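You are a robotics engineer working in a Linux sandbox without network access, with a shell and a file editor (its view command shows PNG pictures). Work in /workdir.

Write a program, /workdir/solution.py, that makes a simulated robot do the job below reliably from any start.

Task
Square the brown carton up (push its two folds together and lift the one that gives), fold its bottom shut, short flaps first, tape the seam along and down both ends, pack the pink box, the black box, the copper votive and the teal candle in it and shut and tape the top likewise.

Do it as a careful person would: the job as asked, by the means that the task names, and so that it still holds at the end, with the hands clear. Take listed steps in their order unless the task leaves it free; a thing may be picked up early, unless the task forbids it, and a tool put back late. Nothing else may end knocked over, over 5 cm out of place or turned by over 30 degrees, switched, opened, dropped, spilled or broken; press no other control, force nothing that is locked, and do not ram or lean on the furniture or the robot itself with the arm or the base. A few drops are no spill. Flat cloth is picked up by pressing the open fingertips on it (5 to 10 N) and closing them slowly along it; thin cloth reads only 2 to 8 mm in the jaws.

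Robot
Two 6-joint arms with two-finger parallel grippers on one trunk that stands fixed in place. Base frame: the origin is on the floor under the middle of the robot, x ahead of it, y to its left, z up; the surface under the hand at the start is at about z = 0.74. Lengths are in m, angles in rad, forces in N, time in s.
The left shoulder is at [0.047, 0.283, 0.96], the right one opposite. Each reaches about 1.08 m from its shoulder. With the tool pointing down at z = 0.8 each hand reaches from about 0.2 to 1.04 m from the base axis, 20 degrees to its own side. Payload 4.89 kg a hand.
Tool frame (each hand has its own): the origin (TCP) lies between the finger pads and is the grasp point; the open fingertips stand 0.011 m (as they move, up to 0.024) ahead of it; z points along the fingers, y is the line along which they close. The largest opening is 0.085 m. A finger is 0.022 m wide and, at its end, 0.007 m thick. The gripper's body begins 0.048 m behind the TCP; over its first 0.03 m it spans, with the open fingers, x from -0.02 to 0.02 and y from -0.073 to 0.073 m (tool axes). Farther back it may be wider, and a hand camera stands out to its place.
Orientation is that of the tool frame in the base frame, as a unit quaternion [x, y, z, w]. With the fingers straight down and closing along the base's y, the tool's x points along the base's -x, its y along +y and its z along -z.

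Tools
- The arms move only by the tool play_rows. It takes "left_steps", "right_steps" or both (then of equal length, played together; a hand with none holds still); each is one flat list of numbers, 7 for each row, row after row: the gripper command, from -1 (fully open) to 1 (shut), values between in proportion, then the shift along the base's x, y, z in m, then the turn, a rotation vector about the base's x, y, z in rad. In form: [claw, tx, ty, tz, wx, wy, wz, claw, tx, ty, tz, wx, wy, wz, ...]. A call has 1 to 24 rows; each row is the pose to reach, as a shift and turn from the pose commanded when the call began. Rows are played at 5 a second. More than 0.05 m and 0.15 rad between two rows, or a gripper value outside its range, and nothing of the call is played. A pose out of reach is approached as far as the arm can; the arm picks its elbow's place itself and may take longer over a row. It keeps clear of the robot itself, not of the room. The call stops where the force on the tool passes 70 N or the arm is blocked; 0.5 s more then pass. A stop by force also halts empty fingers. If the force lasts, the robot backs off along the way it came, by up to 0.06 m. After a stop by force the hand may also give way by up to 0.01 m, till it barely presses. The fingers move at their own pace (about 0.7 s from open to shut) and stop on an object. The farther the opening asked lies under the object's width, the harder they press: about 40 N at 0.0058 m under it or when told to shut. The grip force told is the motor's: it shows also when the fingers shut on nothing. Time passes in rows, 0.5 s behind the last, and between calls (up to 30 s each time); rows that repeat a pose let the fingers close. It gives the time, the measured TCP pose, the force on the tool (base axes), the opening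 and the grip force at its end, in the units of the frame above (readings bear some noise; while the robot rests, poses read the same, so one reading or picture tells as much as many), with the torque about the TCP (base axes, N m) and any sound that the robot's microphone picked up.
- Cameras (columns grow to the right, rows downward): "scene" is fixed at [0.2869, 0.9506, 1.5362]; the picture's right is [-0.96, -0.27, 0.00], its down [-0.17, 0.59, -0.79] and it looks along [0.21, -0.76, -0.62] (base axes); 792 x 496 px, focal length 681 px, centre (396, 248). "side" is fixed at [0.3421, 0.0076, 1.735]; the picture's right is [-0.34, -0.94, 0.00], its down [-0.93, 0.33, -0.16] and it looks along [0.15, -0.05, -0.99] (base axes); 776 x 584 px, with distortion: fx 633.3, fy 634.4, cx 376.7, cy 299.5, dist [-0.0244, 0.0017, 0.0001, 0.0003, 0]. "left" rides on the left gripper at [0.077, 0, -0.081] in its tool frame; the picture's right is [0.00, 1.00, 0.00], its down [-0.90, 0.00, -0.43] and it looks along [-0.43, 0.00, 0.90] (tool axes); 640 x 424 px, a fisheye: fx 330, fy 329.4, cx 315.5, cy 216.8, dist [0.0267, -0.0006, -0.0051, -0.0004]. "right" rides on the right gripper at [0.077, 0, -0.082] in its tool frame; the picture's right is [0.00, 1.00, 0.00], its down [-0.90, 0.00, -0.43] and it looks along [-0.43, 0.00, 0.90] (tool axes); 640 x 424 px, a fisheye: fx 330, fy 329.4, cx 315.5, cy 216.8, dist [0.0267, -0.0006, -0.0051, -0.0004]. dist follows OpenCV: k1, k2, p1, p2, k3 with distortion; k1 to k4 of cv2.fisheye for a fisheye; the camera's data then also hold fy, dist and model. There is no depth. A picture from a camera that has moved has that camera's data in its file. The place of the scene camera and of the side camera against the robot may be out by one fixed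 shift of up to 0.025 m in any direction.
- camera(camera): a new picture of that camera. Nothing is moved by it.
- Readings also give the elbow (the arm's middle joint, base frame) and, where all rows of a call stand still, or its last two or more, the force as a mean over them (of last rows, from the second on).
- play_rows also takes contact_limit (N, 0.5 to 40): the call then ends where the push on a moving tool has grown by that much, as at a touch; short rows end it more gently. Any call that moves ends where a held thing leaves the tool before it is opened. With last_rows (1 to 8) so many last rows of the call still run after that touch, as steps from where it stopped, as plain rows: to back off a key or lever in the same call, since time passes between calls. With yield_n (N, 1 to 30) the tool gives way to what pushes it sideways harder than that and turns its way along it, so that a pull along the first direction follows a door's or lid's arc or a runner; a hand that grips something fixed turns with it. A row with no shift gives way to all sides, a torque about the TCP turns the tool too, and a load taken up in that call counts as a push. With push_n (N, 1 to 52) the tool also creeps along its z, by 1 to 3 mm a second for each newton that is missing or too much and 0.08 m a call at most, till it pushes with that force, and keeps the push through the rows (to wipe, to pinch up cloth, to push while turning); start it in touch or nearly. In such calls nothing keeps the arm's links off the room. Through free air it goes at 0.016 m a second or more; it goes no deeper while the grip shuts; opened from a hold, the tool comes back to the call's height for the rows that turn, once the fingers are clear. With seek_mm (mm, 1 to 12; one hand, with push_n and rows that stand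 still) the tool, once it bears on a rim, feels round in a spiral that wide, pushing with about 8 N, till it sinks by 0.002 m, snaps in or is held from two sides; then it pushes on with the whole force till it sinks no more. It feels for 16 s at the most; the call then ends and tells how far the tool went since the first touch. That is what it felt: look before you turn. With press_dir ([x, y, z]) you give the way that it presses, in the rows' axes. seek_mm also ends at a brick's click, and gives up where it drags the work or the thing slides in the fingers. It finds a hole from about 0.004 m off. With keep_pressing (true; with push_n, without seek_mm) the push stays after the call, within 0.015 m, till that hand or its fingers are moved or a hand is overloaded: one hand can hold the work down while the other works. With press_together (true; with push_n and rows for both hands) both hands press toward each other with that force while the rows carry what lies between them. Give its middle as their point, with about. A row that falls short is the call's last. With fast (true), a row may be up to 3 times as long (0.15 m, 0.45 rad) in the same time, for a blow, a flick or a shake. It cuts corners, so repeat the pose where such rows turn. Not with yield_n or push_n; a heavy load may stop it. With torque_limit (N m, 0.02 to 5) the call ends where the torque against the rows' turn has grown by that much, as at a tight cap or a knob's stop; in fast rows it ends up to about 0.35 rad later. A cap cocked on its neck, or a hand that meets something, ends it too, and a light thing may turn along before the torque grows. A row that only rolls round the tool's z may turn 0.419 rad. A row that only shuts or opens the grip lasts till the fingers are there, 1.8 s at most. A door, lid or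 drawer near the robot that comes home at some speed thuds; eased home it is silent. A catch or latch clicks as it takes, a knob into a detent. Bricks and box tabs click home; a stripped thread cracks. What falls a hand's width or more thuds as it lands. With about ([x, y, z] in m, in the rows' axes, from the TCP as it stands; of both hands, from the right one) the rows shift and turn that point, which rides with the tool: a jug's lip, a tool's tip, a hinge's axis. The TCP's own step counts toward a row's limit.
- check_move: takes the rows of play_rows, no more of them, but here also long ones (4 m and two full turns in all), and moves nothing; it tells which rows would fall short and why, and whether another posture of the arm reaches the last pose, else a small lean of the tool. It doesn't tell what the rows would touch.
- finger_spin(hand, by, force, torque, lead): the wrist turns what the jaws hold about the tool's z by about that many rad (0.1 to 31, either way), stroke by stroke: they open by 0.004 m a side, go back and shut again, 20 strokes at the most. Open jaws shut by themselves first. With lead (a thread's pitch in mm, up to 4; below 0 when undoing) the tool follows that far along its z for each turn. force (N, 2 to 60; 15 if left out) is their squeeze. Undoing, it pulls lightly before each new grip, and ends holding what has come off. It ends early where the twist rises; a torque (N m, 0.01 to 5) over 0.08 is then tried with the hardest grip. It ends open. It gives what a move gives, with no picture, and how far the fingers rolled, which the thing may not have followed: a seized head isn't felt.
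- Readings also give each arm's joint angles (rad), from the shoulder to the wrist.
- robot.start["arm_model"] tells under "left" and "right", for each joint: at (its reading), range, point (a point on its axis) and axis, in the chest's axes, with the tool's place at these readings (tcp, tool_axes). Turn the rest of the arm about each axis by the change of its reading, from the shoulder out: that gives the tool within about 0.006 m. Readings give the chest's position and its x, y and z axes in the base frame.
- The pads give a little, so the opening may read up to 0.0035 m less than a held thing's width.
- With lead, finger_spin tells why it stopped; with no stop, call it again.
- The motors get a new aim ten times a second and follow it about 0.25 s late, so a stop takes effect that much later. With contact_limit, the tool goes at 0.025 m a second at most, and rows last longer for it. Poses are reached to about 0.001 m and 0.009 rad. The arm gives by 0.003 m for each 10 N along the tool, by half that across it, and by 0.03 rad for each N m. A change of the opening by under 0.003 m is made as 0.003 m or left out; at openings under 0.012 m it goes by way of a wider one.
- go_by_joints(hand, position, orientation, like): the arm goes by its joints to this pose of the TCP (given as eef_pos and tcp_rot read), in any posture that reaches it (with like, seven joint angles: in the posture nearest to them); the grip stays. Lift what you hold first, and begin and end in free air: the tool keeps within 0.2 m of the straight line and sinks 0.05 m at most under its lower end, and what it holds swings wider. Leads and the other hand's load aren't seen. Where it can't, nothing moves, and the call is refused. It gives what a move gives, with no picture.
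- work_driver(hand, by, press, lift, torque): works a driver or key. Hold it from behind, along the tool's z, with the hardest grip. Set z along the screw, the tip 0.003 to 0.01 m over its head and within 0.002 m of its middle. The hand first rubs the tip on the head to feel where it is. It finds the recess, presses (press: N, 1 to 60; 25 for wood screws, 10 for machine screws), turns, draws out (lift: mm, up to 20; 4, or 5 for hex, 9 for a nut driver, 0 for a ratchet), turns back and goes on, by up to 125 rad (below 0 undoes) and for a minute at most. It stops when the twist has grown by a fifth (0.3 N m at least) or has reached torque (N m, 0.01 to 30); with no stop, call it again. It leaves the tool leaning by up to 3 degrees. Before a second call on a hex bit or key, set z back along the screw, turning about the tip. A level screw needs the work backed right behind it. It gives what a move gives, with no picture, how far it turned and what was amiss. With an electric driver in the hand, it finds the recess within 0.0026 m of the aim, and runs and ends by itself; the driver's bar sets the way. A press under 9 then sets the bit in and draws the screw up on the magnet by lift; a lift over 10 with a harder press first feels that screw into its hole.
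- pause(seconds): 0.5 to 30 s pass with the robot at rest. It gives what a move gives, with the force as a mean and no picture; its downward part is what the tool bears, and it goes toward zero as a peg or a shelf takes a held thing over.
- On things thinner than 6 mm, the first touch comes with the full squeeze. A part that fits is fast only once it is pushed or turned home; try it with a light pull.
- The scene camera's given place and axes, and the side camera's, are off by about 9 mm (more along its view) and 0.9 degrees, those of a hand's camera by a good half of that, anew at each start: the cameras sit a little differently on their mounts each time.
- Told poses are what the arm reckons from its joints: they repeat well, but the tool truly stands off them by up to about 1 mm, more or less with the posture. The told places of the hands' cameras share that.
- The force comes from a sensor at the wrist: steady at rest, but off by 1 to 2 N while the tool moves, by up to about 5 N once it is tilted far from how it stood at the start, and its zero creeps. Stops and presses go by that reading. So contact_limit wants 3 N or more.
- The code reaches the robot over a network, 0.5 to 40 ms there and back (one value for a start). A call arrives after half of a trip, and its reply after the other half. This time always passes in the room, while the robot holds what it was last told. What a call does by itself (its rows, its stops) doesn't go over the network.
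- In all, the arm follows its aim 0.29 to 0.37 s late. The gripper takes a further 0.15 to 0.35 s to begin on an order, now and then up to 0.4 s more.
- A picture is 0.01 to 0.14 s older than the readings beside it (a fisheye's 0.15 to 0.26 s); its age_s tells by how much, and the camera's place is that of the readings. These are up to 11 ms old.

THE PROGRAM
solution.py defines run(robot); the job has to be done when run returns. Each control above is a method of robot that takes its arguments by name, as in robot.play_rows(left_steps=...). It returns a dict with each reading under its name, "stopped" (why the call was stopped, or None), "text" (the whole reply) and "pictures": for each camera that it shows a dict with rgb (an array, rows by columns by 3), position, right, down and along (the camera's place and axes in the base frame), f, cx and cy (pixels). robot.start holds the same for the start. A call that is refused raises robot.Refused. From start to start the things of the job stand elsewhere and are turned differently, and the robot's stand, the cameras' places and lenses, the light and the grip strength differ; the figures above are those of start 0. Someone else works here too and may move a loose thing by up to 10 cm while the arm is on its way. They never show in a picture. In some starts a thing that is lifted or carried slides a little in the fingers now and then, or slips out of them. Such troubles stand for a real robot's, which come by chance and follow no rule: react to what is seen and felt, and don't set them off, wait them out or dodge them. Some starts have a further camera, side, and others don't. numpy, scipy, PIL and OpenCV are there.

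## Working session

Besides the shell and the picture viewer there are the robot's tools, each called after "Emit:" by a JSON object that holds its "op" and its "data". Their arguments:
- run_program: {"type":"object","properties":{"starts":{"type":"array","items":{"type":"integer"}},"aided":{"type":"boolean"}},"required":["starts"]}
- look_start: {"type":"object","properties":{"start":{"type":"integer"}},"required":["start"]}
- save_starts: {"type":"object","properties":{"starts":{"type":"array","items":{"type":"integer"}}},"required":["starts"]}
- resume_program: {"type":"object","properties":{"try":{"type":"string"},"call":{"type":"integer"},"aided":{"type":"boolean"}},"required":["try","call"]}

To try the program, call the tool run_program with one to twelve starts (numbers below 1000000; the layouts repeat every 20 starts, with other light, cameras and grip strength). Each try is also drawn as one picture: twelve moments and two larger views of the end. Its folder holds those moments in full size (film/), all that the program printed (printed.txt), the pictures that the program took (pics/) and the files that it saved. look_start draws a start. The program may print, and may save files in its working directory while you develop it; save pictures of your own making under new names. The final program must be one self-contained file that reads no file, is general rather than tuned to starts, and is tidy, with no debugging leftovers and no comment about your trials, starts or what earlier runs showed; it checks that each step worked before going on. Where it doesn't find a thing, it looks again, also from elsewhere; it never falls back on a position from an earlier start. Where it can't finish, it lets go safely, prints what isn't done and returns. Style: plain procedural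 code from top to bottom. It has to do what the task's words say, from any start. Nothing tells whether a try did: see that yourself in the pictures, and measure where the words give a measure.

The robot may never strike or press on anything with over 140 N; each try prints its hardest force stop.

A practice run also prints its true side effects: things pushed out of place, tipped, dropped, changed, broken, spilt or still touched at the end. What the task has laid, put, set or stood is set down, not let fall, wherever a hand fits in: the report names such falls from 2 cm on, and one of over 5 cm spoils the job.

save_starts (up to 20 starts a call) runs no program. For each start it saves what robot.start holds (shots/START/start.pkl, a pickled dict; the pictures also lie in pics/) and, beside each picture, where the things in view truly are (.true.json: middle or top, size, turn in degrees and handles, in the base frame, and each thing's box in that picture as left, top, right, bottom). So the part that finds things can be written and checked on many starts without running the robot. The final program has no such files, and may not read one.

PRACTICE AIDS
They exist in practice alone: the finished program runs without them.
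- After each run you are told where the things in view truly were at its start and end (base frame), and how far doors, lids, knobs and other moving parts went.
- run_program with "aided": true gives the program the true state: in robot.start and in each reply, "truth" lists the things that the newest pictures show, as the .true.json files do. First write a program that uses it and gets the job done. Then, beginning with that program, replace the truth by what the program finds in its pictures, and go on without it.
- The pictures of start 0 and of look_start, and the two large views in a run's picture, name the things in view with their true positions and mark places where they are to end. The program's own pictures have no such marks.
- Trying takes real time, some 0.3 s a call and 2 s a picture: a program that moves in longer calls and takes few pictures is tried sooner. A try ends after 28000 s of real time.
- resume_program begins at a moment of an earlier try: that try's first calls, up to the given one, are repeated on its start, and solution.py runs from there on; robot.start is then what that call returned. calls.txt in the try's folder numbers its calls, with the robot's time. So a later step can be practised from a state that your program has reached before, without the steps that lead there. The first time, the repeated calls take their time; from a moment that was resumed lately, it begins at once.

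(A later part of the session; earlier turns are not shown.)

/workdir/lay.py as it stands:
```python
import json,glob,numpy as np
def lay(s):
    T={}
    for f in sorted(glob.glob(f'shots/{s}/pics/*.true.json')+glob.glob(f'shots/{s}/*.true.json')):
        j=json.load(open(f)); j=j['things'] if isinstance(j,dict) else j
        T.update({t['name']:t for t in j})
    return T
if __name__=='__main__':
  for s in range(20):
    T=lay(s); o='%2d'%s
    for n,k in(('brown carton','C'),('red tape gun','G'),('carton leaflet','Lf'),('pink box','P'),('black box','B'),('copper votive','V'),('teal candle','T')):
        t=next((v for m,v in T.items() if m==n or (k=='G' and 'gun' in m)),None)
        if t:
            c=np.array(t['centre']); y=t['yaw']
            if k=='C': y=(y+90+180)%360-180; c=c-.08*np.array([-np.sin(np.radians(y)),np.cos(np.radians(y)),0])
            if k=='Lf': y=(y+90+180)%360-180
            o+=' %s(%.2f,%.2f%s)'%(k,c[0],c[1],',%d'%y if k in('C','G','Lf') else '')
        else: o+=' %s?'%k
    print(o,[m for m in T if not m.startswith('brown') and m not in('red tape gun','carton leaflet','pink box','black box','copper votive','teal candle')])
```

View /workdir/start0/pics/000_side.png

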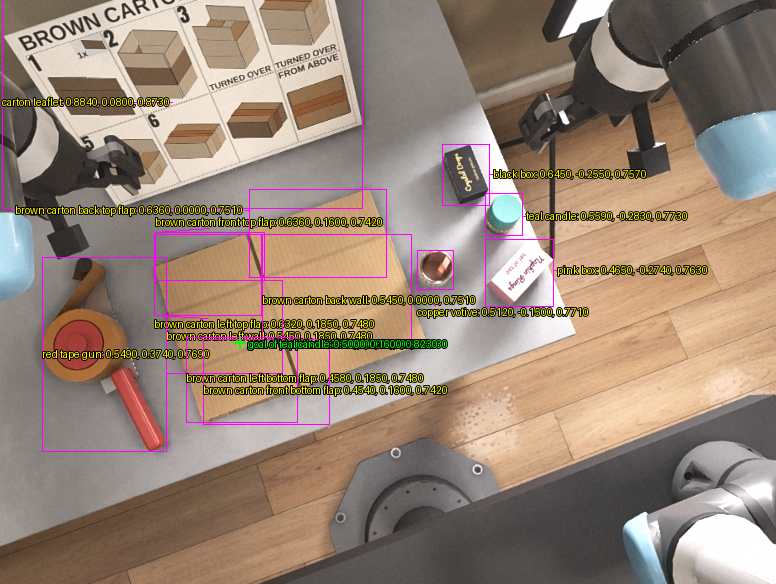

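```bash
cd /workdir; cat lib.py; cat e1.py; ls runs/021_start0 runs/010_start0; for i in runs/0{02..21}_start0; do echo $i $(wc -l < $i/calls.txt) $(tail -1 $i/calls.txt | cut -c1-60); done
```

```text
import numpy as np, cv2, pickle, os
from scipy.spatial.transform import Rotation as Rot
A=lambda *v: np.array(v[0] if len(v)==1 else v,float)
X,Y,Z=np.eye(3)
rad=np.radians
HANDS=('left','right')
LOG=[]
M={}
S={'cmd':{},'at':{},'grip':{'left':-1.,'right':-1.}}
def unit(v): return A(v)/np.linalg.norm(v)
def pose(p,R=np.eye(3)):
    T=np.eye(4); T[:3,:3]=R; T[:3,3]=p; return T
def rot(axis,deg): return Rot.from_rotvec(unit(axis)*rad(deg)).as_matrix()
def tool(p,z,x=None,y=None):
    z=unit(z)
    if x is None: x=np.cross(y,z)
    x=unit(A(x)-z*(A(x)@z))
    return pose(p,np.c_[x,np.cross(z,x),z])
def shift(*d): return pose(A(*d))
def about(p,axis,deg):
    R=rot(axis,deg); return pose(A(p)-R@A(p),R)
inv=np.linalg.inv
def claw(w): return float(np.clip(1-2*w/0.085,-1,1))
def ahead(w): return np.sqrt(.057**2-(w/2-.005)**2)-.0325
def note(r,sync=False):
    if 'left_eef_pos' in r:
        S['r']=r
        for h in HANDS:
            S['at'][h]=pose(r[h+'_eef_pos'],Rot.from_quat(r[h+'_tcp_rot']).as_matrix())
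            if sync is True or (sync and h in sync): S['cmd'][h]=S['at'][h].copy()
    return r
def begin(robot):
    S['robot']=robot; note(robot.start,True)
    for h in HANDS:
        S['grip'][h]=1. if robot.start[h+'_finger_force']>5 else claw(robot.start[h+'_opening'])
    t=robot.start.get('time')
    for e in LOG:
        if e['t']<=t+1e-6: S['cmd'].update(e['cmd']); S['grip'].update(e['grip']); M.clear(); M.update(e['M'])
    LOG[:]=[e for e in LOG if e['t']<=t+1e-6]
def keep():
    import copy
    LOG.append(copy.deepcopy({'t':S['r']['time'],'cmd':S['cmd'],'grip':S['grip'],'M':M})); pickle.dump(LOG,open('state.pkl','wb'))
def mark(n):
    keep(); print('== %s t=%.1f'%(n,S['r']['time']))
def delta(T0,T1): return T1[:3,3]-T0[:3,3],Rot.from_matrix(T1[:3,:3]@T0[:3,:3].T).as_rotvec()
def blend(T0,T1,s):
    d,w=delta(T0,T1); return pose(T0[:3,3]+s*d,Rot.from_rotvec(s*w).as_matrix()@T0[:3,:3])
def go(left=None,right=None,step=0.04,turn=0.14,lg=None,rg=None,hold=0,**kw):
    paths={h:([p] if isinstance(p,np.ndarray) else list(p)) for h,p in(('left',left),('right',right)) if p is not None}
    for h,g in(('left',lg),('right',rg)):
        if g is not None:
            S['grip'][h]=claw(g); paths.setdefault(h,[S['cmd'][h]])
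    m=max(map(len,paths.values()))
    paths={h:[S['cmd'][h]]+p+[p[-1]]*(m-len(p)) for h,p in paths.items()}
    rows={h:[] for h in paths}
    for i in range(m):
        n=max(1,max(int(np.ceil(max(np.linalg.norm(d)/step,np.linalg.norm(w)/turn)-1e-6)) for d,w in(delta(p[i],p[i+1]) for p in paths.values())))
        for h,p in paths.items(): rows[h]+=[blend(p[i],p[i+1],(k+1)/n) for k in range(n)]
    for h in rows: rows[h]+=[rows[h][-1]]*hold
    a=0; N=len(rows[h])
    while a<N:
        per=-(-(N-a)//-(-(N-a)//24))
        args={h+'_steps':[float(v) for T in rows[h][a:a+per] for v in(S['grip'][h],*np.concatenate(delta(S['cmd'][h],T)))] for h in rows}
        r=S['robot'].play_rows(**args,**kw)
        for h in rows: S['cmd'][h]=rows[h][a:a+per][-1]
        note(r,list(rows) if r['stopped'] or 'push_n' in kw or 'yield_n' in kw else [h for h in rows if h+' hand out of reach' in r['text']])
        if 'out of reach' in r['text']: print('  REACH',extra(r)[:200])
        keep()
        if r['stopped']:
            print('  stopped:',r['stopped'][:75])
            if 'held thing' in r['stopped'] and not M.get('holding'):
                k=a+int(r['stopped'].split()[3])-1
                if k>=N-1 or True:
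                    return go(**{h:rows[h][k:] for h in rows},step=max(step,.02)*1.2,turn=.149,**kw) if step<.041 else go(**{h:rows[h][k:] for h in rows},step=.049,turn=.149,**kw)
            break
        for h in rows:
            d,w=delta(S['cmd'][h],S['at'][h])
            if np.linalg.norm(d)>.016 or np.linalg.norm(w)>.08: print('  short',h,d.round(3),w.round(2),extra(r))
        a+=per
    return r
def snap(*cams):
    T={}
    for c in cams or ('scene',):
        r=S['robot'].camera(camera=c)
        T.update({t['name'].replace('brown carton ',''):t for t in r.get('truth',{'things':[]})['things']} if isinstance(r.get('truth'),dict) else {t['name'].replace('brown carton ',''):t for t in r.get('truth',[])})
    S['T']=T
    c=T.get('brown carton',{})
    print('   truth',c.get('centre'),c.get('yaw'),c.get('tilt'),' '.join('%s=%d'%(''.join(w[0] for w in n.split()),t['now']) for n,t in sorted(T.items()) if 'now' in t and 'lamp' not in n))
    return T
def look(cam,target,up):
    al=unit(A(target)-A(cam)); dn=-A(up); dn=unit(dn-al*(dn@al))
    R=np.c_[np.cross(dn,al),dn,al]@np.c_[[0,1,0],[-0.9024,0,-0.4309],[-0.4309,0,0.9024]].T
    return pose(A(cam)-R@A(0.077,0,-0.081),Rot.from_matrix(R).as_matrix())
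def tip(p,z,x=None,y=None,w=0.):
    return tool(A(p)-unit(z)*ahead(w),z,x,y)
def rep(tag='',hands=HANDS):
    r=S['r']
    print('%s %.0fs'%(tag,r['time']),*['%s%s F%s'%(h[0],np.round(A(r[h+'_eef_pos'])*1000).astype(int).tolist(),r[h+'_contact_force']) for h in hands],extra(r)[:150])
def extra(r):
    return ' | '.join(l for l in r['text'].split('\n') if not l.startswith(('left_','right_','time','chest','left joints','right joints','stopped in')))
up=lambda d: shift(0,0,d)
def pack(C,name,p,yaw,h,w,place,depth,leanx):
    sx,sy=np.sign(place)
    tipz=h-depth
    hold=tip([0,0,tipz],lean(leanx,X),x=X,w=w)
    P=C@shift(place[0],place[1],.008)@pose([0,0,0],rot(Y,-4*sx)@rot(Z,-90*sy))
    want=np.degrees(np.arctan2(P[1,0],P[0,0]))%360
    yaw=want if yaw is None else min((yaw%360,(yaw+180)%360),key=lambda a:abs(a-190))
    O=pose([*p,.74],rot(Z,yaw))
    mid=lambda T: tool((T[:3,3]+S['cmd']['right'][:3,3])/2,-Z,x=-X)
    go(right=[mid(up(.25)@O@hold),up(.25)@O@hold],rg=w+.022); go(right=up(.08)@O@hold,hold=2); snap('right'); go(right=O@hold,step=.025)
    go(rg=w-.002,hold=3); print(name,S['r']['right_opening'],S['r']['right_finger_force']); M['holding']=1
    go(right=up(.23)@O@hold,hold=2); rep('lifted',['right']); 
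    go(right=[mid(up(.23)@P@hold),up(.22)@P@hold],hold=2); snap('right'); go(right=up(.012)@P@hold,step=.025); rep('low',['right'])
    go(right=up(-.01)@P@hold,contact_limit=4); rep('down',['right']); M['holding']=0
    go(rg=w+.008,hold=2); go(right=S['cmd']['right']@shift(0,0,-.06),step=.02); go(right=up(.17)@S['cmd']['right'],hold=2); t=snap('right'); print(t.get(name),(inv(C)@A(*t[name]['centre'],1))[:3].round(3) if name in t else '')
def run(robot):
    begin(robot)
    C=pose([.5155,.084,.74],rot(Z,33.5))
    go(tool([.45,.45,1.1],-Z,x=-X),tool([.5,-.15,1.1],-Z,x=-X))
    pack(C,'pink box',(.465,-.274),117,.046,.048,(.035,.029),.028,0)
    pack(C,'black box',(.645,-.255),0,.034,.045,(-.035,-.033),.026,0)
    pack(C,'copper votive',(.512,-.15),None,.062,.05,(.035,-.048),.024,8)
    pack(C,'teal candle',(.559,-.283),None,.066,.048,(-.035,.045),.02,8)
    mark('packed')
runs/010_start0:
calls.txt
film
film.png
pics
printed.txt
solution.py
state.pkl

runs/021_start0:
calls.txt
film
film.png
pics
printed.txt
solution.py
state.pkl
runs/002_start0 28 28 37.8 s camera
runs/003_start0 29 29 23.2 s camera
runs/004_start0 26 26 20.2 s camera
runs/005_start0 43 43 32.9 s camera
runs/006_start0 37 37 31.1 s camera
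runs/007_start0 30 30 29.7 s camera
runs/008_start0 38 38 34.4 s camera
runs/009_start0 57 57 58.2 s camera
runs/010_start0 33 33 40.6 s camera
runs/011_start0 52 52 63.2 s camera
runs/012_start0 80 80 105.9 s play_rows
runs/013_start0 72 72 87.8 s camera
runs/014_start0 104 104 129.1 s camera
runs/015_start0 114 114 145.5 s camera
runs/016_start0 148 148 183.9 s camera
runs/017_start0 128 128 166.3 s camera
runs/018_start0 137 137 186.0 s camera
runs/019_start0 161 161 223.3 s camera
runs/020_start0 190 190 269.5 s camera
runs/021_start0 247 247 384.1 s camera
```

```bash
cd /workdir; cat t2.py; python3 lay.py
```

```text
exec(open('dev.py').read())
ims=[]
def panel(w,z0,z1,k): return [vec((0,-w,z1),(0,w,z1),(k,w,z0),(k,-w,z0))]
for s in range(10):
    V,T=survey_views(s); calibrate(V)
    g,sc=search(table_shape(),'grey',V,grid(.32,-.25,.28,.26,.02),ar(-60,31,5),.02)
    v,q=fit(table_shape,'grey',V,g); TF=flat_pose(*v)
    g,sc=search(panel(.1,.13,.28,0),'glow',V,grid(.6,-.5,.35,.2,.015),ar(30,170,8),.015)
    v,q=fit(panel,'glow',V,[*g,.1,.13,.28,0],[.05]*4,reaches=(16,10,6,3,3))
    print(s,v.round(3),round(sc,2),round(q,2),apply(inv(TF),[*v[:2],.74]).round(3),round(v[2]-heading(TF)))
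    if s in (0,4,9): ims+=[draw(x,[apply(flat_pose(*v[:3]),f) for f in panel(*v[3:])]) for x in (V[1],V[2],V[3],V[7])]
show(ims,w=400)
 0 C(0.55,0.08,0) G(0.55,0.37,10) Lf(0.88,0.08,0) P(0.47,-0.27) B(0.65,-0.26) V(0.51,-0.15) T(0.56,-0.28) []
 1 C(0.60,0.17,-10) G(0.61,0.48,10) Lf(0.90,0.22,-2) P(0.55,-0.09) B(0.68,-0.14) V(0.75,-0.01) T(0.43,-0.13) ['video lamp switch']
 2 C(0.51,0.16,14) G(0.47,0.45,3) Lf(0.82,0.02,2) P(0.40,-0.12) B(0.61,-0.04) V(0.31,-0.08) T(0.31,-0.25) []
 3 C(0.76,0.09,-16) G? Lf? P(0.73,-0.27) B(0.56,-0.13) V(0.56,0.08) T(0.47,0.05) ['video lamp switch']
 4 C(0.38,0.07,27) G(0.44,0.42,11) Lf(0.74,0.01,-1) P(0.25,-0.20) B(0.57,-0.19) V(0.43,-0.25) T(0.35,-0.24) ['video lamp switch']
 5 C(0.49,0.18,0) G(0.50,0.47,10) Lf? P(0.61,-0.09) B(0.47,-0.05) V(0.50,-0.14) T(0.41,-0.19) ['video lamp switch']
 6 C(0.49,0.07,8) G(0.46,0.50,-2) Lf(0.76,0.27,-5) P(0.30,-0.07) B(0.71,-0.16) V(0.47,-0.17) T(0.39,-0.17) ['video lamp']
 7 C(0.53,0.09,8) G(0.53,0.44,17) Lf(0.84,0.17,-9) P(0.69,-0.16) B(0.52,-0.20) V(0.38,-0.11) T(0.54,-0.12) ['video lamp switch']
 8 C(0.45,0.13,0) G(0.45,0.42,10) Lf? P(0.53,-0.11) B(0.52,-0.21) V(0.29,-0.19) T(0.64,-0.17) ['video lamp switch']
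 9 C(0.70,0.03,-41) G(0.87,0.25,-45) Lf(0.74,-0.26,-49) P(0.45,-0.23) B(0.36,-0.17) V(0.42,-0.07) T(0.38,0.08) []
10 C(0.45,0.23,-4) G(0.44,0.55,13) Lf(0.76,0.26,7) P(0.52,-0.01) B(0.65,-0.02) V(0.47,-0.11) T(0.39,-0.04) ['video lamp switch']
11 C(0.37,0.24,10) G(0.46,0.55,12) Lf(0.79,0.20,9) P(0.54,0.00) B(0.46,-0.08) V(0.71,-0.12) T(0.34,-0.12) []
12 C(0.50,0.18,24) G(0.61,0.55,8) Lf? P(0.63,-0.01) B(0.76,0.01) V(0.46,-0.09) T(0.61,-0.11) []
13 C(0.42,0.13,-8) G(0.52,0.42,-1) Lf(0.81,0.15,-5) P(0.36,-0.14) B(0.46,-0.17) V(0.28,-0.10) T(0.65,-0.05) ['video lamp switch']
14 C(0.62,0.06,-45) G(0.83,0.27,-35) Lf(0.86,-0.18,-45) P(0.57,-0.21) B(0.49,-0.14) V(0.32,-0.07) T(0.36,0.04) []
15 C(0.40,0.15,-1) G(0.52,0.46,17) Lf(0.79,0.09,10) P(0.58,-0.09) B(0.69,-0.20) V(0.32,-0.10) T(0.37,-0.25) []
16 C(0.33,0.07,2) G(0.41,0.38,9) Lf(0.71,0.17,7) P(0.38,-0.14) B(0.62,-0.20) V(0.27,-0.18) T(0.41,-0.25) ['video lamp switch']
17 C(0.57,0.10,1) G(0.55,0.40,5) Lf(0.85,-0.01,-2) P(0.57,-0.15) B(0.55,-0.25) V(0.40,-0.10) T(0.37,-0.26) ['video lamp switch']
18 C(0.47,0.08,21) G(0.55,0.40,-13) Lf(0.83,0.03,8) P(0.47,-0.17) B(0.59,-0.23) V(0.34,-0.19) T(0.39,-0.28) ['video lamp switch']
19 C(0.43,0.12,-14) G(0.43,0.43,1) Lf(0.74,0.15,8) P(0.32,-0.22) B(0.38,-0.11) V(0.47,-0.11) T(0.55,-0.14) []
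```

```bash
cd /workdir; for r in 006 007 008 009 010 011 012; do echo "######## $r"; sed -n '/^up=lambda/,$p' runs/${r}_start0/solution.py | tail -n +2 | cut -c1-260; [ $(grep -c '^up=lambda' runs/${r}_start0/solution.py) = 0 ] && sed -n '/^def run/,$p' runs/${r}_start0/solution.py | cut -c1-260; done | head -230
```

```text
######## 006
def run(robot):
    begin(robot)
    for k in range(10):
        go(right=shift(0,.003,0)@S['cmd']['right'],hold=1); rep('push')
        if k%3==0: snap('side')
        if S['r']['left_contact_force'][1]>50: break
    snap('scene')
######## 007
def run(robot):
    begin(robot)
    x=0.549; w=0.05
    def R(y,z,t): return tip([x,y,z],[0,np.sin(rad(t)),-np.cos(rad(t))],x=[0,1,0],w=w)
    def L(y,z,t): return tip([x,y,z],[0,-np.sin(rad(t)),-np.cos(rad(t))],x=[0,1,0],w=w)
    yl=.278; yr=yl-.37
    go(L(yl+.02,.78,6),R(yr-.016,.78,6),lg=w,rg=w)
    go(L(yl+.02,.748,6),R(yr-.016,.748,6))
    go(left=L(yl+.02,.736,6),contact_limit=4,step=.002); rep('l'); 
    go(right=R(yr-.016,.736,6),contact_limit=4,step=.002); rep('r')
    go(S['cmd']['left'],S['cmd']['right'],hold=2); rep('still')
    z={h:S['at'][h][2,3]-S['r'][h+'_contact_force'][2]*0 for h in HANDS}
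    go(shift(0,0,.0012)@S['cmd']['left'],shift(0,0,.0065)@S['cmd']['right'],hold=2); rep('up')
    go(shift(0,-.006,0)@S['cmd']['left'],shift(0,.002,0)@S['cmd']['right'],hold=2); rep('in')
    snap('left','right')
    for k in range(8):
        go(shift(0,-.002,0)@S['cmd']['left'],shift(0,.002,0)@S['cmd']['right'],hold=1); rep('push')
        if k%2==1: snap('side')
        if S['r']['left_contact_force'][1]>45: break
    snap('scene')
######## 008
def run(robot):
    begin(robot)
    for h in HANDS:
        F=A(robot.start[h+'_contact_force']); S['cmd'][h]=shift(0,-F[1]*.0003,0)@S['cmd'][h]
    P0=S['cmd']['right'].copy()
    for a in (1,3,6,10,15):
        go(S['cmd']['left'],shift(0,.16*(1-np.cos(rad(a+2))),.16*np.sin(rad(a)))@P0,hold=1,step=.005); rep('a%d'%a); snap('side')
    snap('scene','left','right')
######## 009
def run(robot):
    begin(robot)
    x=0.549; w=0.05
    def E(y,z,t,s):
        T=tool([x,y,z],[0,s*np.sin(rad(t)),-np.cos(rad(t))],x=[0,1,0]); return T@shift(-s*.011,0,-.021)
    def both(th,F,tl=6,tr=6):
        HL=A(.277,.7433); HR=A(.068-.16*np.cos(rad(th)),.7433+.16*np.sin(rad(th))); u=unit(HL-HR)*F*.00035
        return E(*(HL-[u[0],0]),tl,-1),E(*(HR+u),tr,1)
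    last=17.7
    for th,F in ((25,15),(35,10),(45,8),(60,8),(75,8)):
        P=[both(t,F) for t in np.linspace(last,th,4)[1:]]; last=th
        go([p[0] for p in P],[p[1] for p in P],hold=3,step=.01); rep('a%d'%th); snap('side')
    snap('scene','right')
    for th in (70,60,50):
        go(*both(th,0),hold=3,step=.01); rep('b%d'%th); snap('side')
    go(shift(0,.01,.03)@S['cmd']['left'],shift(0,-.04,.03)@S['cmd']['right'],hold=3); rep('free'); snap('side')
    robot.pause(seconds=5); snap('scene')
######## 010
def run(robot):
    begin(robot)
    x=0.545; w=0.05
    def E(y,z,t,s):
        T=tool([x,y,z],[0,s*np.sin(rad(t)),-np.cos(rad(t))],x=[0,1,0]); return T@shift(-s*.011,0,-.021)
    go(E(.29,.95,6,-1),E(.05,.95,0,1),lg=w,rg=w)
    go(right=E(.05,.77,0,1))
    go(right=E(.05,.7505,0,1),step=.01); rep('touch r')
    go(right=E(.07,.7505,0,1),step=.005); rep('slid')
    go(right=E(.07,.78,0,1))
    T=snap('side')
    yl=T['brown carton']['centre'][1]+.105; yr=yl-.37; x=T['brown carton']['centre'][0]
    go(E(yl+.006,.78,6,-1),E(yr-.003,.78,6,1))
    go(E(yl+.006,.7433,6,-1),E(yr-.003,.749,6,1),step=.02)
    def both(th,F,r=.16,tl=6,tr=6):
        c,s=np.cos(rad(th)),np.sin(rad(th))
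        sl=.16*(1-np.cos(rad(min(th,90))))
        HL=A(yl-sl,.7433); H=A(yl-sl-.21,.7433); HR=H+A(-.16*c,.16*s); u=unit(HL-HR)*F*.00035
        if r<.16: HR=HR+(.16-r)*A(np.sin(rad(6)),-1) if th<84 else H+A(-r*c,r*s)
        return E(*(HL-[u[0],0]),tl,-1),E(*(HR+u),tr,1)
    go(*both(2,25),step=.003); rep('push')
    def arc(a,b,F0,F1,r0=.16,r1=.16,left=True):
        n=int(abs(b-a)/4)+1
        P=[both(a+(b-a)*k/n,F0+(F1-F0)*k/n,r0+(r1-r0)*k/n,tl=np.interp(a+(b-a)*k/n,[45,100],[6,30])) for k in range(1,n+1)]
        go([p[0] for p in P] if left else None,[p[1] for p in P],hold=3,step=.015); rep('a%d'%b); snap('side')
    arc(2,14,25,25); arc(14,30,25,2); mark('open')
    arc(30,45,2,0,.16,.145); arc(45,70,0,0,.145,.145); arc(70,100,0,0,.145,.145); snap('scene'); mark('100')
    go(left=shift(0,.04,0)@S['cmd']['left']); go(left=shift(0,.1,.2)@S['cmd']['left']); snap('side')
    arc(100,120,0,0,.145,.145,False); arc(120,145,0,0,.145,.145,False); snap('scene')
    arc(145,110,0,0,.145,.145,False); arc(110,70,0,0,.145,.145,False); snap('scene')
######## 011
def run(robot):
    begin(robot)
    c=A(.549,.023,.824)
    z=A(1,0,-1)
    G={h:tool(c+[-.112,s*.107,0],z,x=[-1,0,-1]) for h,s in(('left',1),('right',-1))}
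    go(right=shift(0,-.02,0)@S['cmd']['right']); go(right=shift(0,0,.08)@S['cmd']['right'])
    back=shift(0,0,-.07)
    go(shift(0,0,.1)@G['left']@back,shift(0,0,.1)@G['right']@back,lg=.03,rg=.03)
    go(G['left']@back,G['right']@back); snap('left','right','side'); mark('before')
    go(G['left'],G['right'],step=.02); rep('at')
    go(lg=0,rg=0,hold=2); rep('shut'); print(S['r']['left_opening'],S['r']['right_opening']); M['holding']=1
    up=shift(0,0,.1)
    go(up@G['left'],up@G['right'],hold=4); rep('lifted'); snap('scene')
    Ws=[shift(-.03*k,.06*k,.1)@about(c,Z,-60*k)@about(c,Y,90*k) for k in np.linspace(0,1,16)[1:]]
    go([W@G['left'] for W in Ws],[W@G['right'] for W in Ws],hold=4); rep('turned'); snap('scene')
    W=shift(0,0,-.1+.049)@Ws[-1]
    go(W@G['left'],W@G['right'],step=.02,hold=3); rep('down'); snap('scene'); mark('down')
    M['holding']=0
    go(lg=.03,rg=.03,hold=2); go(S['cmd']['left']@back,S['cmd']['right']@back); snap('scene','side','left','right'); print(S['T'])
######## 012
def run(robot):
    begin(robot)
    C=pose([.5185,.081,.74],rot(Z,30.3)); H=.182
    def Ls(a,r): return C@tip(on_flap(X,.107,H-.004,a,r)+.004*X+.004*Z,lean(25,X),x=Y)
    def Rs(a,r): return C@tip(on_flap(-X,.107,H-.004,a,r)-.004*X+.004*Z,lean(25,-X),x=Y)
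    go(shift(0,0,.03)@S['cmd']['left'],shift(0,0,.03)@S['cmd']['right'])
    o=lambda s,d: shift(C[:3,:3]@A(s*d,0,0))
    go(shift(0,0,.09)@o(1,.02)@Ls(0,.065),shift(0,0,.09)@o(-1,.02)@Rs(0,.065),lg=0,rg=0)
    go(o(1,.02)@Ls(0,.065),o(-1,.02)@Rs(0,.065),hold=2); rep('0'); snap('scene'); mark('ready')
    for a0,a1,r in((0,15,.065),(15,30,.065),(30,60,.055),(60,90,.04)):
        As=np.linspace(a0,a1,4)
        go([Ls(a,r) for a in As],[Rs(a,r) for a in As],hold=3); rep('a%d'%a1); snap('scene')
    go(shift(0,0,.09)@S['cmd']['left'],shift(0,0,.09)@S['cmd']['right'],hold=2); rep('free'); snap('scene')
    robot.pause(seconds=10); snap('scene')
    go(Ls(90,.04),Rs(90,.04)); 
    for a1 in (110,130,150):
        As=np.linspace(90,a1,4)
        go([Ls(a,.04) for a in As],[Rs(a,.04) for a in As],hold=3); rep('a%d'%a1); snap('scene')
        go([Ls(90,.04),shift(0,0,.09)@Ls(90,.04)],[Rs(90,.04),shift(0,0,.09)@Rs(90,.04)],hold=2); rep('free'); snap('scene')
        go(Ls(90,.04),Rs(90,.04))
```

```bash
cd /workdir; for r in 013 014 015 016 017 018 019 020; do echo "######## $r"; sed -n '/^def run/,$p' runs/${r}_start0/solution.py | cut -c1-260; done | head -230
```

```text
######## 013
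def run(robot):
    begin(robot)
    C=pose([.5185,.081,.74],rot(Z,30.3)); H=.182
    def Ll(a,r): return C@tip(on_flap(Y,.082,H,a,r)+.004*Y+.004*Z,lean(25,Y),y=X)
    def Rl(a,r): return C@tip(on_flap(-Y,.082,H,a,r)-.004*Y+.004*Z,lean(25,-Y),y=-X)
    o=lambda s,d: shift(C[:3,:3]@A(0,s*d,0))
    print(S['cmd']['left'][:3,0],Ll(0,.06)[:3,0],S['cmd']['right'][:3,0],Rl(0,.06)[:3,0])
    def Ll(a,r): return C@tip(on_flap(Y,.082,H,a,r)+.008*Y+.004*Z,lean(25,Y),x=Y)
    def Rl(a,r): return C@tip(on_flap(-Y,.082,H,a,r)-.008*Y+.004*Z,lean(25,-Y),x=Y)
    go(shift(0,0,.03)@o(1,.05)@S['cmd']['left'],shift(0,0,.03)@o(-1,.05)@S['cmd']['right'])
    go(shift(0,0,.07)@o(1,.03)@Ll(0,.065),shift(0,0,.07)@o(-1,.03)@Rl(0,.065),lg=0,rg=0)
    go(o(1,.02)@Ll(0,.065),o(-1,.02)@Rl(0,.065),hold=2); rep('0'); snap('scene'); mark('ready')
    for a0,a1,r in((0,8,.065),(8,16,.065),(16,24,.065),(24,35,.065),(35,50,.06),(50,70,.05),(70,90,.04)):
        As=np.linspace(a0,a1,3)
        r=go([Ll(a,r) for a in As],[Rl(a,r) for a in As],hold=3); rep('a%d'%a1); snap('scene')
        if r['stopped'] or np.linalg.norm(r['left_contact_force'])>30: break
    go(shift(0,0,.09)@o(1,.03)@S['cmd']['left'],shift(0,0,.09)@o(-1,.03)@S['cmd']['right'],hold=2); rep('free'); snap('scene','side')
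######## 014
def run(robot):
    begin(robot)
    C=pose([.5185,.081,.74],rot(Z,30.3)); H=.182
    def Ll(a,r): return C@tip(on_flap(Y,.082,H,a,r)+.005*Y+.004*Z-.045*X,lean(45,Y),x=Y)
    def Rl(a,r): return C@tip(on_flap(-Y,.082,H,a,r)+.03*Y*np.cos(rad(a))+.033*Y*np.sin(rad(a))+.06*X+.004*Z,lean(20,X),x=-X,w=.06)
    def Rs(h): return C@tip([0,-.017,H+h],lean(10,-Y),x=Y,w=.085)
    o=lambda d: shift(C[:3,:3]@A(0,d,0))
    up=lambda d: shift(0,0,d)
    go(up(.06)@S['cmd']['left'],up(.06)@S['cmd']['right'])
    go(up(.09)@o(.06)@Ll(0,.07)); go(o(.02)@Ll(0,.07),Rs(.1),rg=.085); go(right=Rs(.06)); snap('scene','side')
    go(right=Rs(-.002),step=.02,hold=2); rep('Rs'); snap('scene'); mark('held')
    for a0,a1,r0,r1 in((0,15,.07,.07),(15,35,.07,.07),(35,60,.07,.06),(60,90,.06,.045)):
        r=go([Ll(a,r) for a,r in zip(np.linspace(a0,a1,4),np.linspace(r0,r1,4))],hold=3); rep('a%d'%a1); snap('scene')
        if r['stopped'] or np.linalg.norm(r['left_contact_force'])>30: return
    go(up(-.003)@S['cmd']['left'],hold=2); rep('press'); snap('side'); mark('left')
    go(right=Rs(.11)); snap('scene'); rep('out')
    go(right=up(.06)@o(-.02)@Rl(0,.07),rg=.06); go(right=o(-.02)@Rl(0,.07)); snap('scene'); rep('R')
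    for a0,a1,r0,r1 in((0,15,.07,.07),(15,35,.07,.07),(35,60,.07,.06),(60,90,.06,.05)):
        r=go(right=[Rl(a,r) for a,r in zip(np.linspace(a0,a1,4),np.linspace(r0,r1,4))],hold=3); rep('a%d'%a1); snap('scene')
        if r['stopped'] or np.linalg.norm(r['right_contact_force'])>30: return
    go(right=up(-.004)@S['cmd']['right'],hold=2); rep('press');
    go(up(.1)@o(.05)@S['cmd']['left'],hold=2); rep('end'); snap('scene','side','right'); mark('end')
######## 015
def run(robot):
    begin(robot)
    C=pose([.516,.086,.74],rot(Z,33)); H=.182
    G0=pose([.549,.374,.769],rot(Z,10)); g=grip_on_gun(25,-1,-.052)
    up=lambda d: shift(0,0,d)
    go(up(.2)@G0@g,lg=.06); go(G0@g@shift(0,0,-.06)); snap('left'); go(G0@g,step=.02,hold=1); rep('at'); 
    go(lg=0,hold=3); rep('shut'); print(S['r']['left_opening'],S['r']['left_finger_force']); M['holding']=1
    go(up(.05)@G0@g,step=.02,hold=3); rep('lift'); print(S['r']['left_ft_torque']); t=snap('scene'); print(t['red tape gun'])
    go(up(.3)@G0@g); 
    go(gun_at(C,[-.15,0,.2],10)@g,hold=3); rep('ready'); print(S['r']['left_ft_torque']); t=snap('scene','right','left','side'); print(t['red tape gun'],list(t))
    print(gun_at(C,[-.15,0,.2],10)[:3,3])
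    mark('ready')
######## 016
def run(robot):
    begin(robot)
    C=pose([.518,.087,.74],rot(Z,33)); H=.182
    g=grip_on_gun(25,-1,-.052)
    T=shift(0,0,.03)@S['cmd']['left']
    gun_truth(g)
    for a in (20,45,0,-20,0):
        go(T@pose([0,0,0],rot(Y,a)),hold=2); print(a); gun_truth(g); robot.pause(seconds=3); gun_truth(g)
    go(gun_at(C,[-.15,0,.135],15)@g,hold=2); rep('pre'); gun_truth(g); mark('pre')
    for x in (-.125,-.121,-.117,-.113):
        go(gun_at(C,[x,0,.135],15)@g,hold=2); rep('x%.3f'%x); gun_truth(g)
    mark('touch')
    for z in (.145,.16,.175):
        go(gun_at(C,[x,0,z],15)@g,step=.005,hold=2); rep('z%.3f'%z); gun_truth(g)
    snap('side'); print(list(S['T']))
######## 017
def run(robot):
    begin(robot)
    C=pose([.519,.087,.74],rot(Z,33)); H=.182
    g=grip_on_gun(25,-1,-.054)
    R=S['cmd']['right']
    go(right=shift(0,0,.025)@R,hold=2); go(right=shift(0,0,-.003)@R,hold=2); rep('R'); snap('scene')
    go(gun_at(C,[-.15,0,.135],15)@g,hold=2); rep('pre'); gun_truth(g); mark('pre')
    for x in (-.121,-.114):
        go(gun_at(C,[x,0,.135],15)@g,step=.005,hold=2); rep('x%.3f'%x)
    mark('touch')
    for z in (.16,.184):
        go(gun_at(C,[x,0,z],15)@g,step=.005,hold=2); rep('z%.3f'%z)
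    gun_truth(g); mark('edge')
    for p in ((-.113,.192),(-.106,.195),(-.095,.194),(-.07,.194),(-.045,.194)):
        go(gun_at(C,[p[0],0,p[1]],15)@g,step=.005,hold=2); rep(str(p))
    gun_truth(g); snap('side','right'); print(list(S['T'])); mark('top')
######## 018
def run(robot):
    begin(robot)
    C=pose([.519,.087,.74],rot(Z,33)); H=.182
    g=grip_on_gun(25,-1,-.054)
    for p in ((-.116,.194,12),(-.111,.2,8),(-.1,.2,4),(-.097,.197,0),(-.094,.195,0),(-.07,.195,-3),(-.04,.195,-5)):
        go(gun_at(C,[p[0],0,p[1]],p[2])@g,step=.005,hold=2); rep(str(p))
    gun_truth(g); mark('top')
    R=S['cmd']['right']
    go(right=shift(0,0,.04)@R,hold=2); rep('Rup'); snap('scene')
    def Rh(h): return C@tip([-.02,-.06,H+h],lean(40,-Y),x=-X)
    go(right=[C@shift(0,-.12,.04)@inv(C)@S['cmd']['right'],Rh(.03)],rg=0); go(right=Rh(.005),step=.01,hold=2); rep('Rh'); mark('hop')
    for p in ((0,.195,-10),(.05,.195,-15),(.1,.195,-20)):
        go(gun_at(C,[p[0],0,p[1]],p[2])@g,step=.008,hold=2); rep(str(p))
    gun_truth(g); snap('side','right'); mark('end')
######## 019
def run(robot):
    begin(robot)
    C=pose([.519,.087,.74],rot(Z,33)); H=.182
    g=grip_on_gun(25,-1,-.054)
    def Rh(h): return C@tip([-.02,-.06,H+h],lean(40,-Y),x=-X)
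    go(right=Rh(.0),step=.01,hold=2); rep('Rh')
    for p in ((-.04,.1925,-5),(.02,.1925,-5),(.06,.1925,-20),(.09,.1925,-50),(.105,.1925,-50),(.116,.192,-50),(.121,.184,-50),(.118,.176,-50),(.115,.17,-50),(.115,.15,-50),(.115,.13,-50)):
        go(gun_at(C,[p[0],0,p[1]],p[2])@g,step=.008,hold=2); rep(str(p))
    gun_truth(g); mark('leg')
    for a in (-45,-40,-35,-30,-25):
        go(gun_at(C,[.115+(a>-40)*(a+40)*.0005,0,.13],a)@g,step=.008,hold=2); rep(str(a))
    for d in (.01,.02,.03,.04,.06):
        go(gun_at(C,[.122+d,0,.13+d],a)@g,step=.008,hold=2); rep(str(d))
    go(gun_at(C,[.1,.2,.3],0)@g,Rh(.1)); mark('away'); snap('scene','side')
    w=lambda *p: (C@A(*p,1))[:3]
    go(right=look(w(-.24,-.1,.32),w(-.1,0,.15),w(-1,0,0)-w(0,0,0))); snap('right')
    go(right=look(w(.2,-.1,.35),w(.1,0,.15),w(-1,0,0)-w(0,0,0))); snap('right')
######## 020
def run(robot):
    begin(robot)
    C=pose([.518,.085,.74],rot(Z,33)); H=.182
    G0=pose([.549,.374,.769],rot(Z,10)); g=grip_on_gun(25,-1,-.052)
    up=lambda d: shift(0,0,d)
    go(up(.25)@G0@g); go(up(.07)@G0@g,hold=2); gun_truth(g); go(up(.001)@G0@g,step=.015,hold=2); rep('down'); gun_truth(g); M['holding']=0
    go(lg=.06,hold=2); go(G0@g@shift(0,0,-.07)); go(up(.25)@G0@g); mark('gun back')
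    w=lambda *p: (C@A(*p,1))[:3]
    go(look(w(.24,.1,.32),w(.1,0,.15),w(-1,0,0)-w(0,0,0)),hold=2); snap('left')
    tumble(C,[0,0,.13],(.037,.1087-.13)); mark('A')
    tumble(C,[.025,0,.1087],(-.025,.068-.1087)); mark('B'); snap('side')
```

```bash
cd /workdir; for r in 010 014 017 018 019; do echo "## $r"; grep -v '^   truth' runs/${r}_start0/printed.txt | sed -E 's/r\[[^]]*\] F/rF/; s/l\[[^]]*\] F/lF/' | cut -c1-130 | head -34; done; sed -n '/^def tumble/,/^def run/p' runs/020_start0/solution.py | cut -c1-250
```

```text
## 010
touch r 6s lF[-0.5, 0.0, -0.5] rF[-0.3, -1.0, 6.5] 
slid 7s lF[-0.3, -0.1, -0.5] rF[0.8, -2.8, 5.5] 
push 13s lF[-0.4, 24.5, 0.7] rF[-0.2, -24.1, 2.3] 
a14 15s lF[0.2, 25.1, -1.6] rF[1.2, -25.0, 4.0] 
a30 17s lF[-0.1, 5.7, -1.4] rF[0.2, -4.9, 0.7] 
== open t=17.1
a45 19s lF[0.1, 19.7, -1.9] rF[0.2, -16.2, 10.4] 
a70 22s lF[1.0, 24.3, 6.0] rF[-2.4, -13.2, 25.3] 
a100 26s lF[-1.2, 20.6, 17.0] rF[-1.9, -1.5, 32.2] 
== 100 t=25.5
  stopped: stopped in row 1 (left hand): the held thing left the tool; the commanded p
  short right [0.002 0.003 0.018] [ 0.03 -0.    0.  ] 
a120 32s lF[0.5, 0.5, -0.3] rF[0.7, 3.2, 8.5] 
  short right [ 0.004 -0.     0.031] [ 0.03 -0.01  0.01] 
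a145 35s lF[0.4, 0.7, -0.2] rF[-0.2, -12.0, 37.8] 
  stopped: stopped in row 5 (right hand): the held thing left the tool; the commanded 
a110 36s lF[0.9, 0.8, -0.3] rF[0.7, -0.1, 0.2] 
a70 40s lF[0.6, 0.7, -0.3] rF[0.4, -0.2, 1.1] 
## 014
Rs 101s lF[0.9, 1.2, 1.0] rF[0.3, 0.1, 4.6] 
== held t=101.3
a15 103s lF[0.5, 4.5, 4.0] rF[1.1, -1.3, 4.6] 
a35 106s lF[-0.1, 4.1, 4.9] rF[1.4, -1.1, 4.3] 
a60 108s lF[0.1, 2.6, 9.0] rF[1.4, -0.5, 4.2] 
a90 110s lF[3.1, -2.1, 9.5] rF[-0.8, 2.2, 3.8] 
press 111s lF[1.3, -1.1, 18.5] rF[0.1, 2.1, 3.6] 
== left t=111.1
out 112s lF[0.2, -0.6, 18.7] rF[0.1, 0.3, -0.5] 
R 117s lF[0.2, 0.1, 19.2] rF[-0.6, 1.2, -1.2] 
a15 119s lF[-1.4, 4.9, 18.9] rF[2.6, -2.4, -1.9] 
a35 121s lF[-0.3, 6.6, 18.6] rF[3.2, -2.5, -0.2] 
a60 123s lF[2.3, 2.9, 19.0] rF[-1.3, 0.8, 4.5] 
a90 125s lF[3.7, 2.0, 18.4] rF[-3.2, -0.1, 3.6] 
press 127s lF[3.5, 2.4, 18.5] rF[-3.7, -1.4, 8.3] 
end 129s lF[1.1, 0.8, 0.5] rF[-2.8, 0.2, 7.6] 
== end t=129.0
## 017
R 148s lF[2.1, 1.9, -2.4] rF[-2.8, 0.8, 11.9] 
pre 149s lF[2.0, 2.1, -2.8] rF[-3.0, 0.6, 11.4] 
   gun off [ 1. -1. -0.] twist -2.2 lean -0.8 tq [0.09, 0.21, -0.11] 0.0221
== pre t=149.4
x-0.121 152s lF[0.1, 0.8, -2.6] rF[-2.3, 0.8, 11.6] 
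x-0.114 153s lF[-1.9, -0.7, -2.4] rF[-0.9, 1.7, 11.3] 
== touch t=153.2
z0.160 155s lF[-2.0, 0.0, -3.3] rF[0.0, 2.5, 11.3] heard: rip
z0.184 157s lF[-1.4, -0.2, -3.1] rF[-0.2, 2.5, 11.3] heard: rip
   gun off [ 1. -1. -0.] twist -2.2 lean 0.1 tq [-0.24, 0.75, -0.13] 0.0221
== edge t=157.4
(-0.113, 0.192) 159s lF[-0.9, 0.2, -2.4] rF[-0.9, 1.7, 11.2] 
(-0.106, 0.195) 160s lF[-4.2, -2.7, -0.7] rF[0.9, 3.3, 10.6] heard: rip
(-0.095, 0.194) 162s lF[-5.9, -4.1, 4.3] rF[1.8, 3.9, 9.4] 
(-0.07, 0.194) 164s lF[-9.7, -8.2, 18.4] rF[2.2, 5.0, 8.1] 
(-0.045, 0.194) 166s lF[-10.9, -7.5, 24.3] rF[2.6, 4.8, 8.2] 
   gun off [-7. 11. -1.] twist -1.5 lean 13.9 tq [-1.56, 1.63, -0.31] 0.0289
['brown carton', 'pink box', 'inside', 'black box', 'copper votive', 'teal candle', 'left bottom flap', 'back bottom flap', 'red t
== top t=166.2
## 018
(-0.116, 0.194, 12) 159s lF[1.6, 1.8, -3.2] rF[-2.6, 1.2, 11.1] 
(-0.111, 0.2, 8) 161s lF[1.6, 2.4, -2.9] rF[-2.4, 0.7, 11.4] 
(-0.1, 0.2, 4) 163s lF[1.8, 1.7, -3.8] rF[-2.4, 1.1, 11.4] 
(-0.097, 0.197, 0) 165s lF[0.8, 1.6, 2.4] rF[-2.3, 1.6, 10.6] heard: rip
(-0.094, 0.195, 0) 167s lF[0.6, 0.9, 8.4] rF[-2.0, 1.5, 10.3] 
(-0.07, 0.195, -3) 169s lF[1.1, 1.0, 6.0] rF[-2.2, 1.7, 10.2] heard: rip
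(-0.04, 0.195, -5) 172s lF[1.5, 0.6, 5.3] rF[-2.0, 1.3, 9.9] heard: rip
   gun off [ 1. -0.  0.] twist -0.8 lean 0.4 tq [0.04, 0.05, -0.08] 0.0221
== top t=171.7
  stopped: stopped in row 3 (right hand): the held thing left the tool; the commanded 
Rup 173s lF[1.8, 1.6, -2.1] rF[-0.3, 1.6, -1.8] 
Rh 178s lF[1.5, 1.9, -3.3] rF[0.2, 0.3, -0.6] 
== hop t=177.5
(0, 0.195, -10) 180s lF[2.0, 1.5, -2.0] rF[0.4, 0.2, -0.5] 
(0.05, 0.195, -15) 183s lF[1.8, 2.0, -3.4] rF[0.1, 0.3, -0.6] heard: snap, rip
(0.1, 0.195, -20) 186s lF[2.2, 1.4, -0.3] rF[0.0, 0.3, -0.7] heard: rip
   gun off [1. 0. 0.] twist -0.7 lean 0.4 tq [0.26, 0.04, -0.09] 0.0221
== end t=185.9
## 019
Rh 179s lF[1.8, 2.0, -3.0] rF[-2.2, 0.0, 10.1] 
(-0.04, 0.1925, -5) 180s lF[1.4, 1.1, 3.8] rF[-1.7, -0.1, 10.1] 
(0.02, 0.1925, -5) 183s lF[1.5, 0.8, 5.7] rF[-1.9, -0.1, 9.9] heard: rip, rip
(0.06, 0.1925, -20) 186s lF[1.0, 1.4, 3.9] rF[-1.7, -0.3, 9.7] heard: rip, rip
(0.09, 0.1925, -50) 191s lF[2.4, 2.2, -0.7] rF[-1.9, -0.6, 10.1] heard: rip
(0.105, 0.1925, -50) 192s lF[2.5, 2.5, -1.0] rF[-1.8, -0.3, 9.7] 
(0.116, 0.192, -50) 194s lF[2.2, 1.6, -3.5] rF[-1.8, -0.4, 10.1] 
(0.121, 0.184, -50) 195s lF[1.9, 1.5, -3.5] rF[-2.1, -0.9, 10.6] 
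(0.118, 0.176, -50) 197s lF[3.7, 2.4, -3.1] rF[-2.0, -0.6, 10.1] 
(0.115, 0.17, -50) 198s lF[5.4, 3.5, -3.5] rF[-1.9, -0.8, 10.3] 
(0.115, 0.15, -50) 200s lF[4.9, 4.0, -3.5] rF[-2.0, -0.6, 10.4] heard: rip
(0.115, 0.13, -50) 201s lF[5.9, 3.5, -3.2] rF[-1.9, -0.2, 10.2] 
   gun off [ 0. -1.  1.] twist 0.0 lean -0.7 tq [0.52, -0.59, -0.22] 0.0221
== leg t=201.4
-45 203s lF[4.0, 3.2, -3.9] rF[-1.8, -0.5, 10.2] 
-40 205s lF[5.8, 3.9, -2.6] rF[-2.6, -0.6, 10.5] heard: snap
-35 206s lF[5.1, 2.6, -4.3] rF[-2.4, -0.5, 10.4] 
-30 208s lF[6.8, 4.2, -0.2] rF[-2.4, -0.4, 10.3] 
-25 209s lF[10.3, 6.2, 4.4] rF[-2.3, -1.0, 10.1] 
0.01 211s lF[1.9, 1.6, -3.6] rF[-2.1, -0.8, 10.1] 
0.02 212s lF[2.3, 1.6, -3.5] rF[-2.3, -0.5, 10.3] 
0.03 214s lF[1.7, 1.1, -3.5] rF[-2.1, -0.7, 10.1] 
0.04 215s lF[1.9, 1.9, -3.4] rF[-2.1, -0.4, 10.2] 
0.06 217s lF[2.3, 1.2, -3.7] rF[-1.9, -0.6, 10.0] 
== away t=219.3
  REACH right hand out of reach, approached as far as the arm can: row 7 (row 7: joint 3 at its end (1 is at the shoulder); short 
def tumble(C,p,drop,w=.06):
    G={}
    for h,s in(('left',1),('right',-1)):
        z=A(.5,-s*.707,-.5); T=tip(A(p)+[0,s*.0838,0],z,x=-s*Y,w=w); G[h]=T@shift(-.011,0,0)
    def both(W,out=0,up=0): return [C@shift(0,s*out,up)@W@G[h] for h,s in(('left',1),('right',-1))]
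    I=np.eye(4)
    go(*both(I,.04,.15),lg=w,rg=w); go(*both(I,.02)); go(*both(I,-.002),step=.006,hold=2); rep('squeeze'); snap('scene')
    go(*both(I,-.002,.06),step=.02,hold=2); rep('lift')
    Ws=[shift(0,0,.06+k*drop[1])@shift(k*drop[0],0,0)@about(p,Y,90*k) for k in np.linspace(0,1,13)[1:]]
    P=[both(W,-.002) for W in Ws]
    go([q[0] for q in P],[q[1] for q in P],hold=2); rep('turned'); snap('scene')
    go(*both(Ws[-1],-.002,-.059),step=.015,hold=2); rep('down'); snap('scene')
    go(*both(Ws[-1],.03,-.059),step=.01); go(*both(Ws[-1],.05,.1)); snap('scene')
def run(robot):
```

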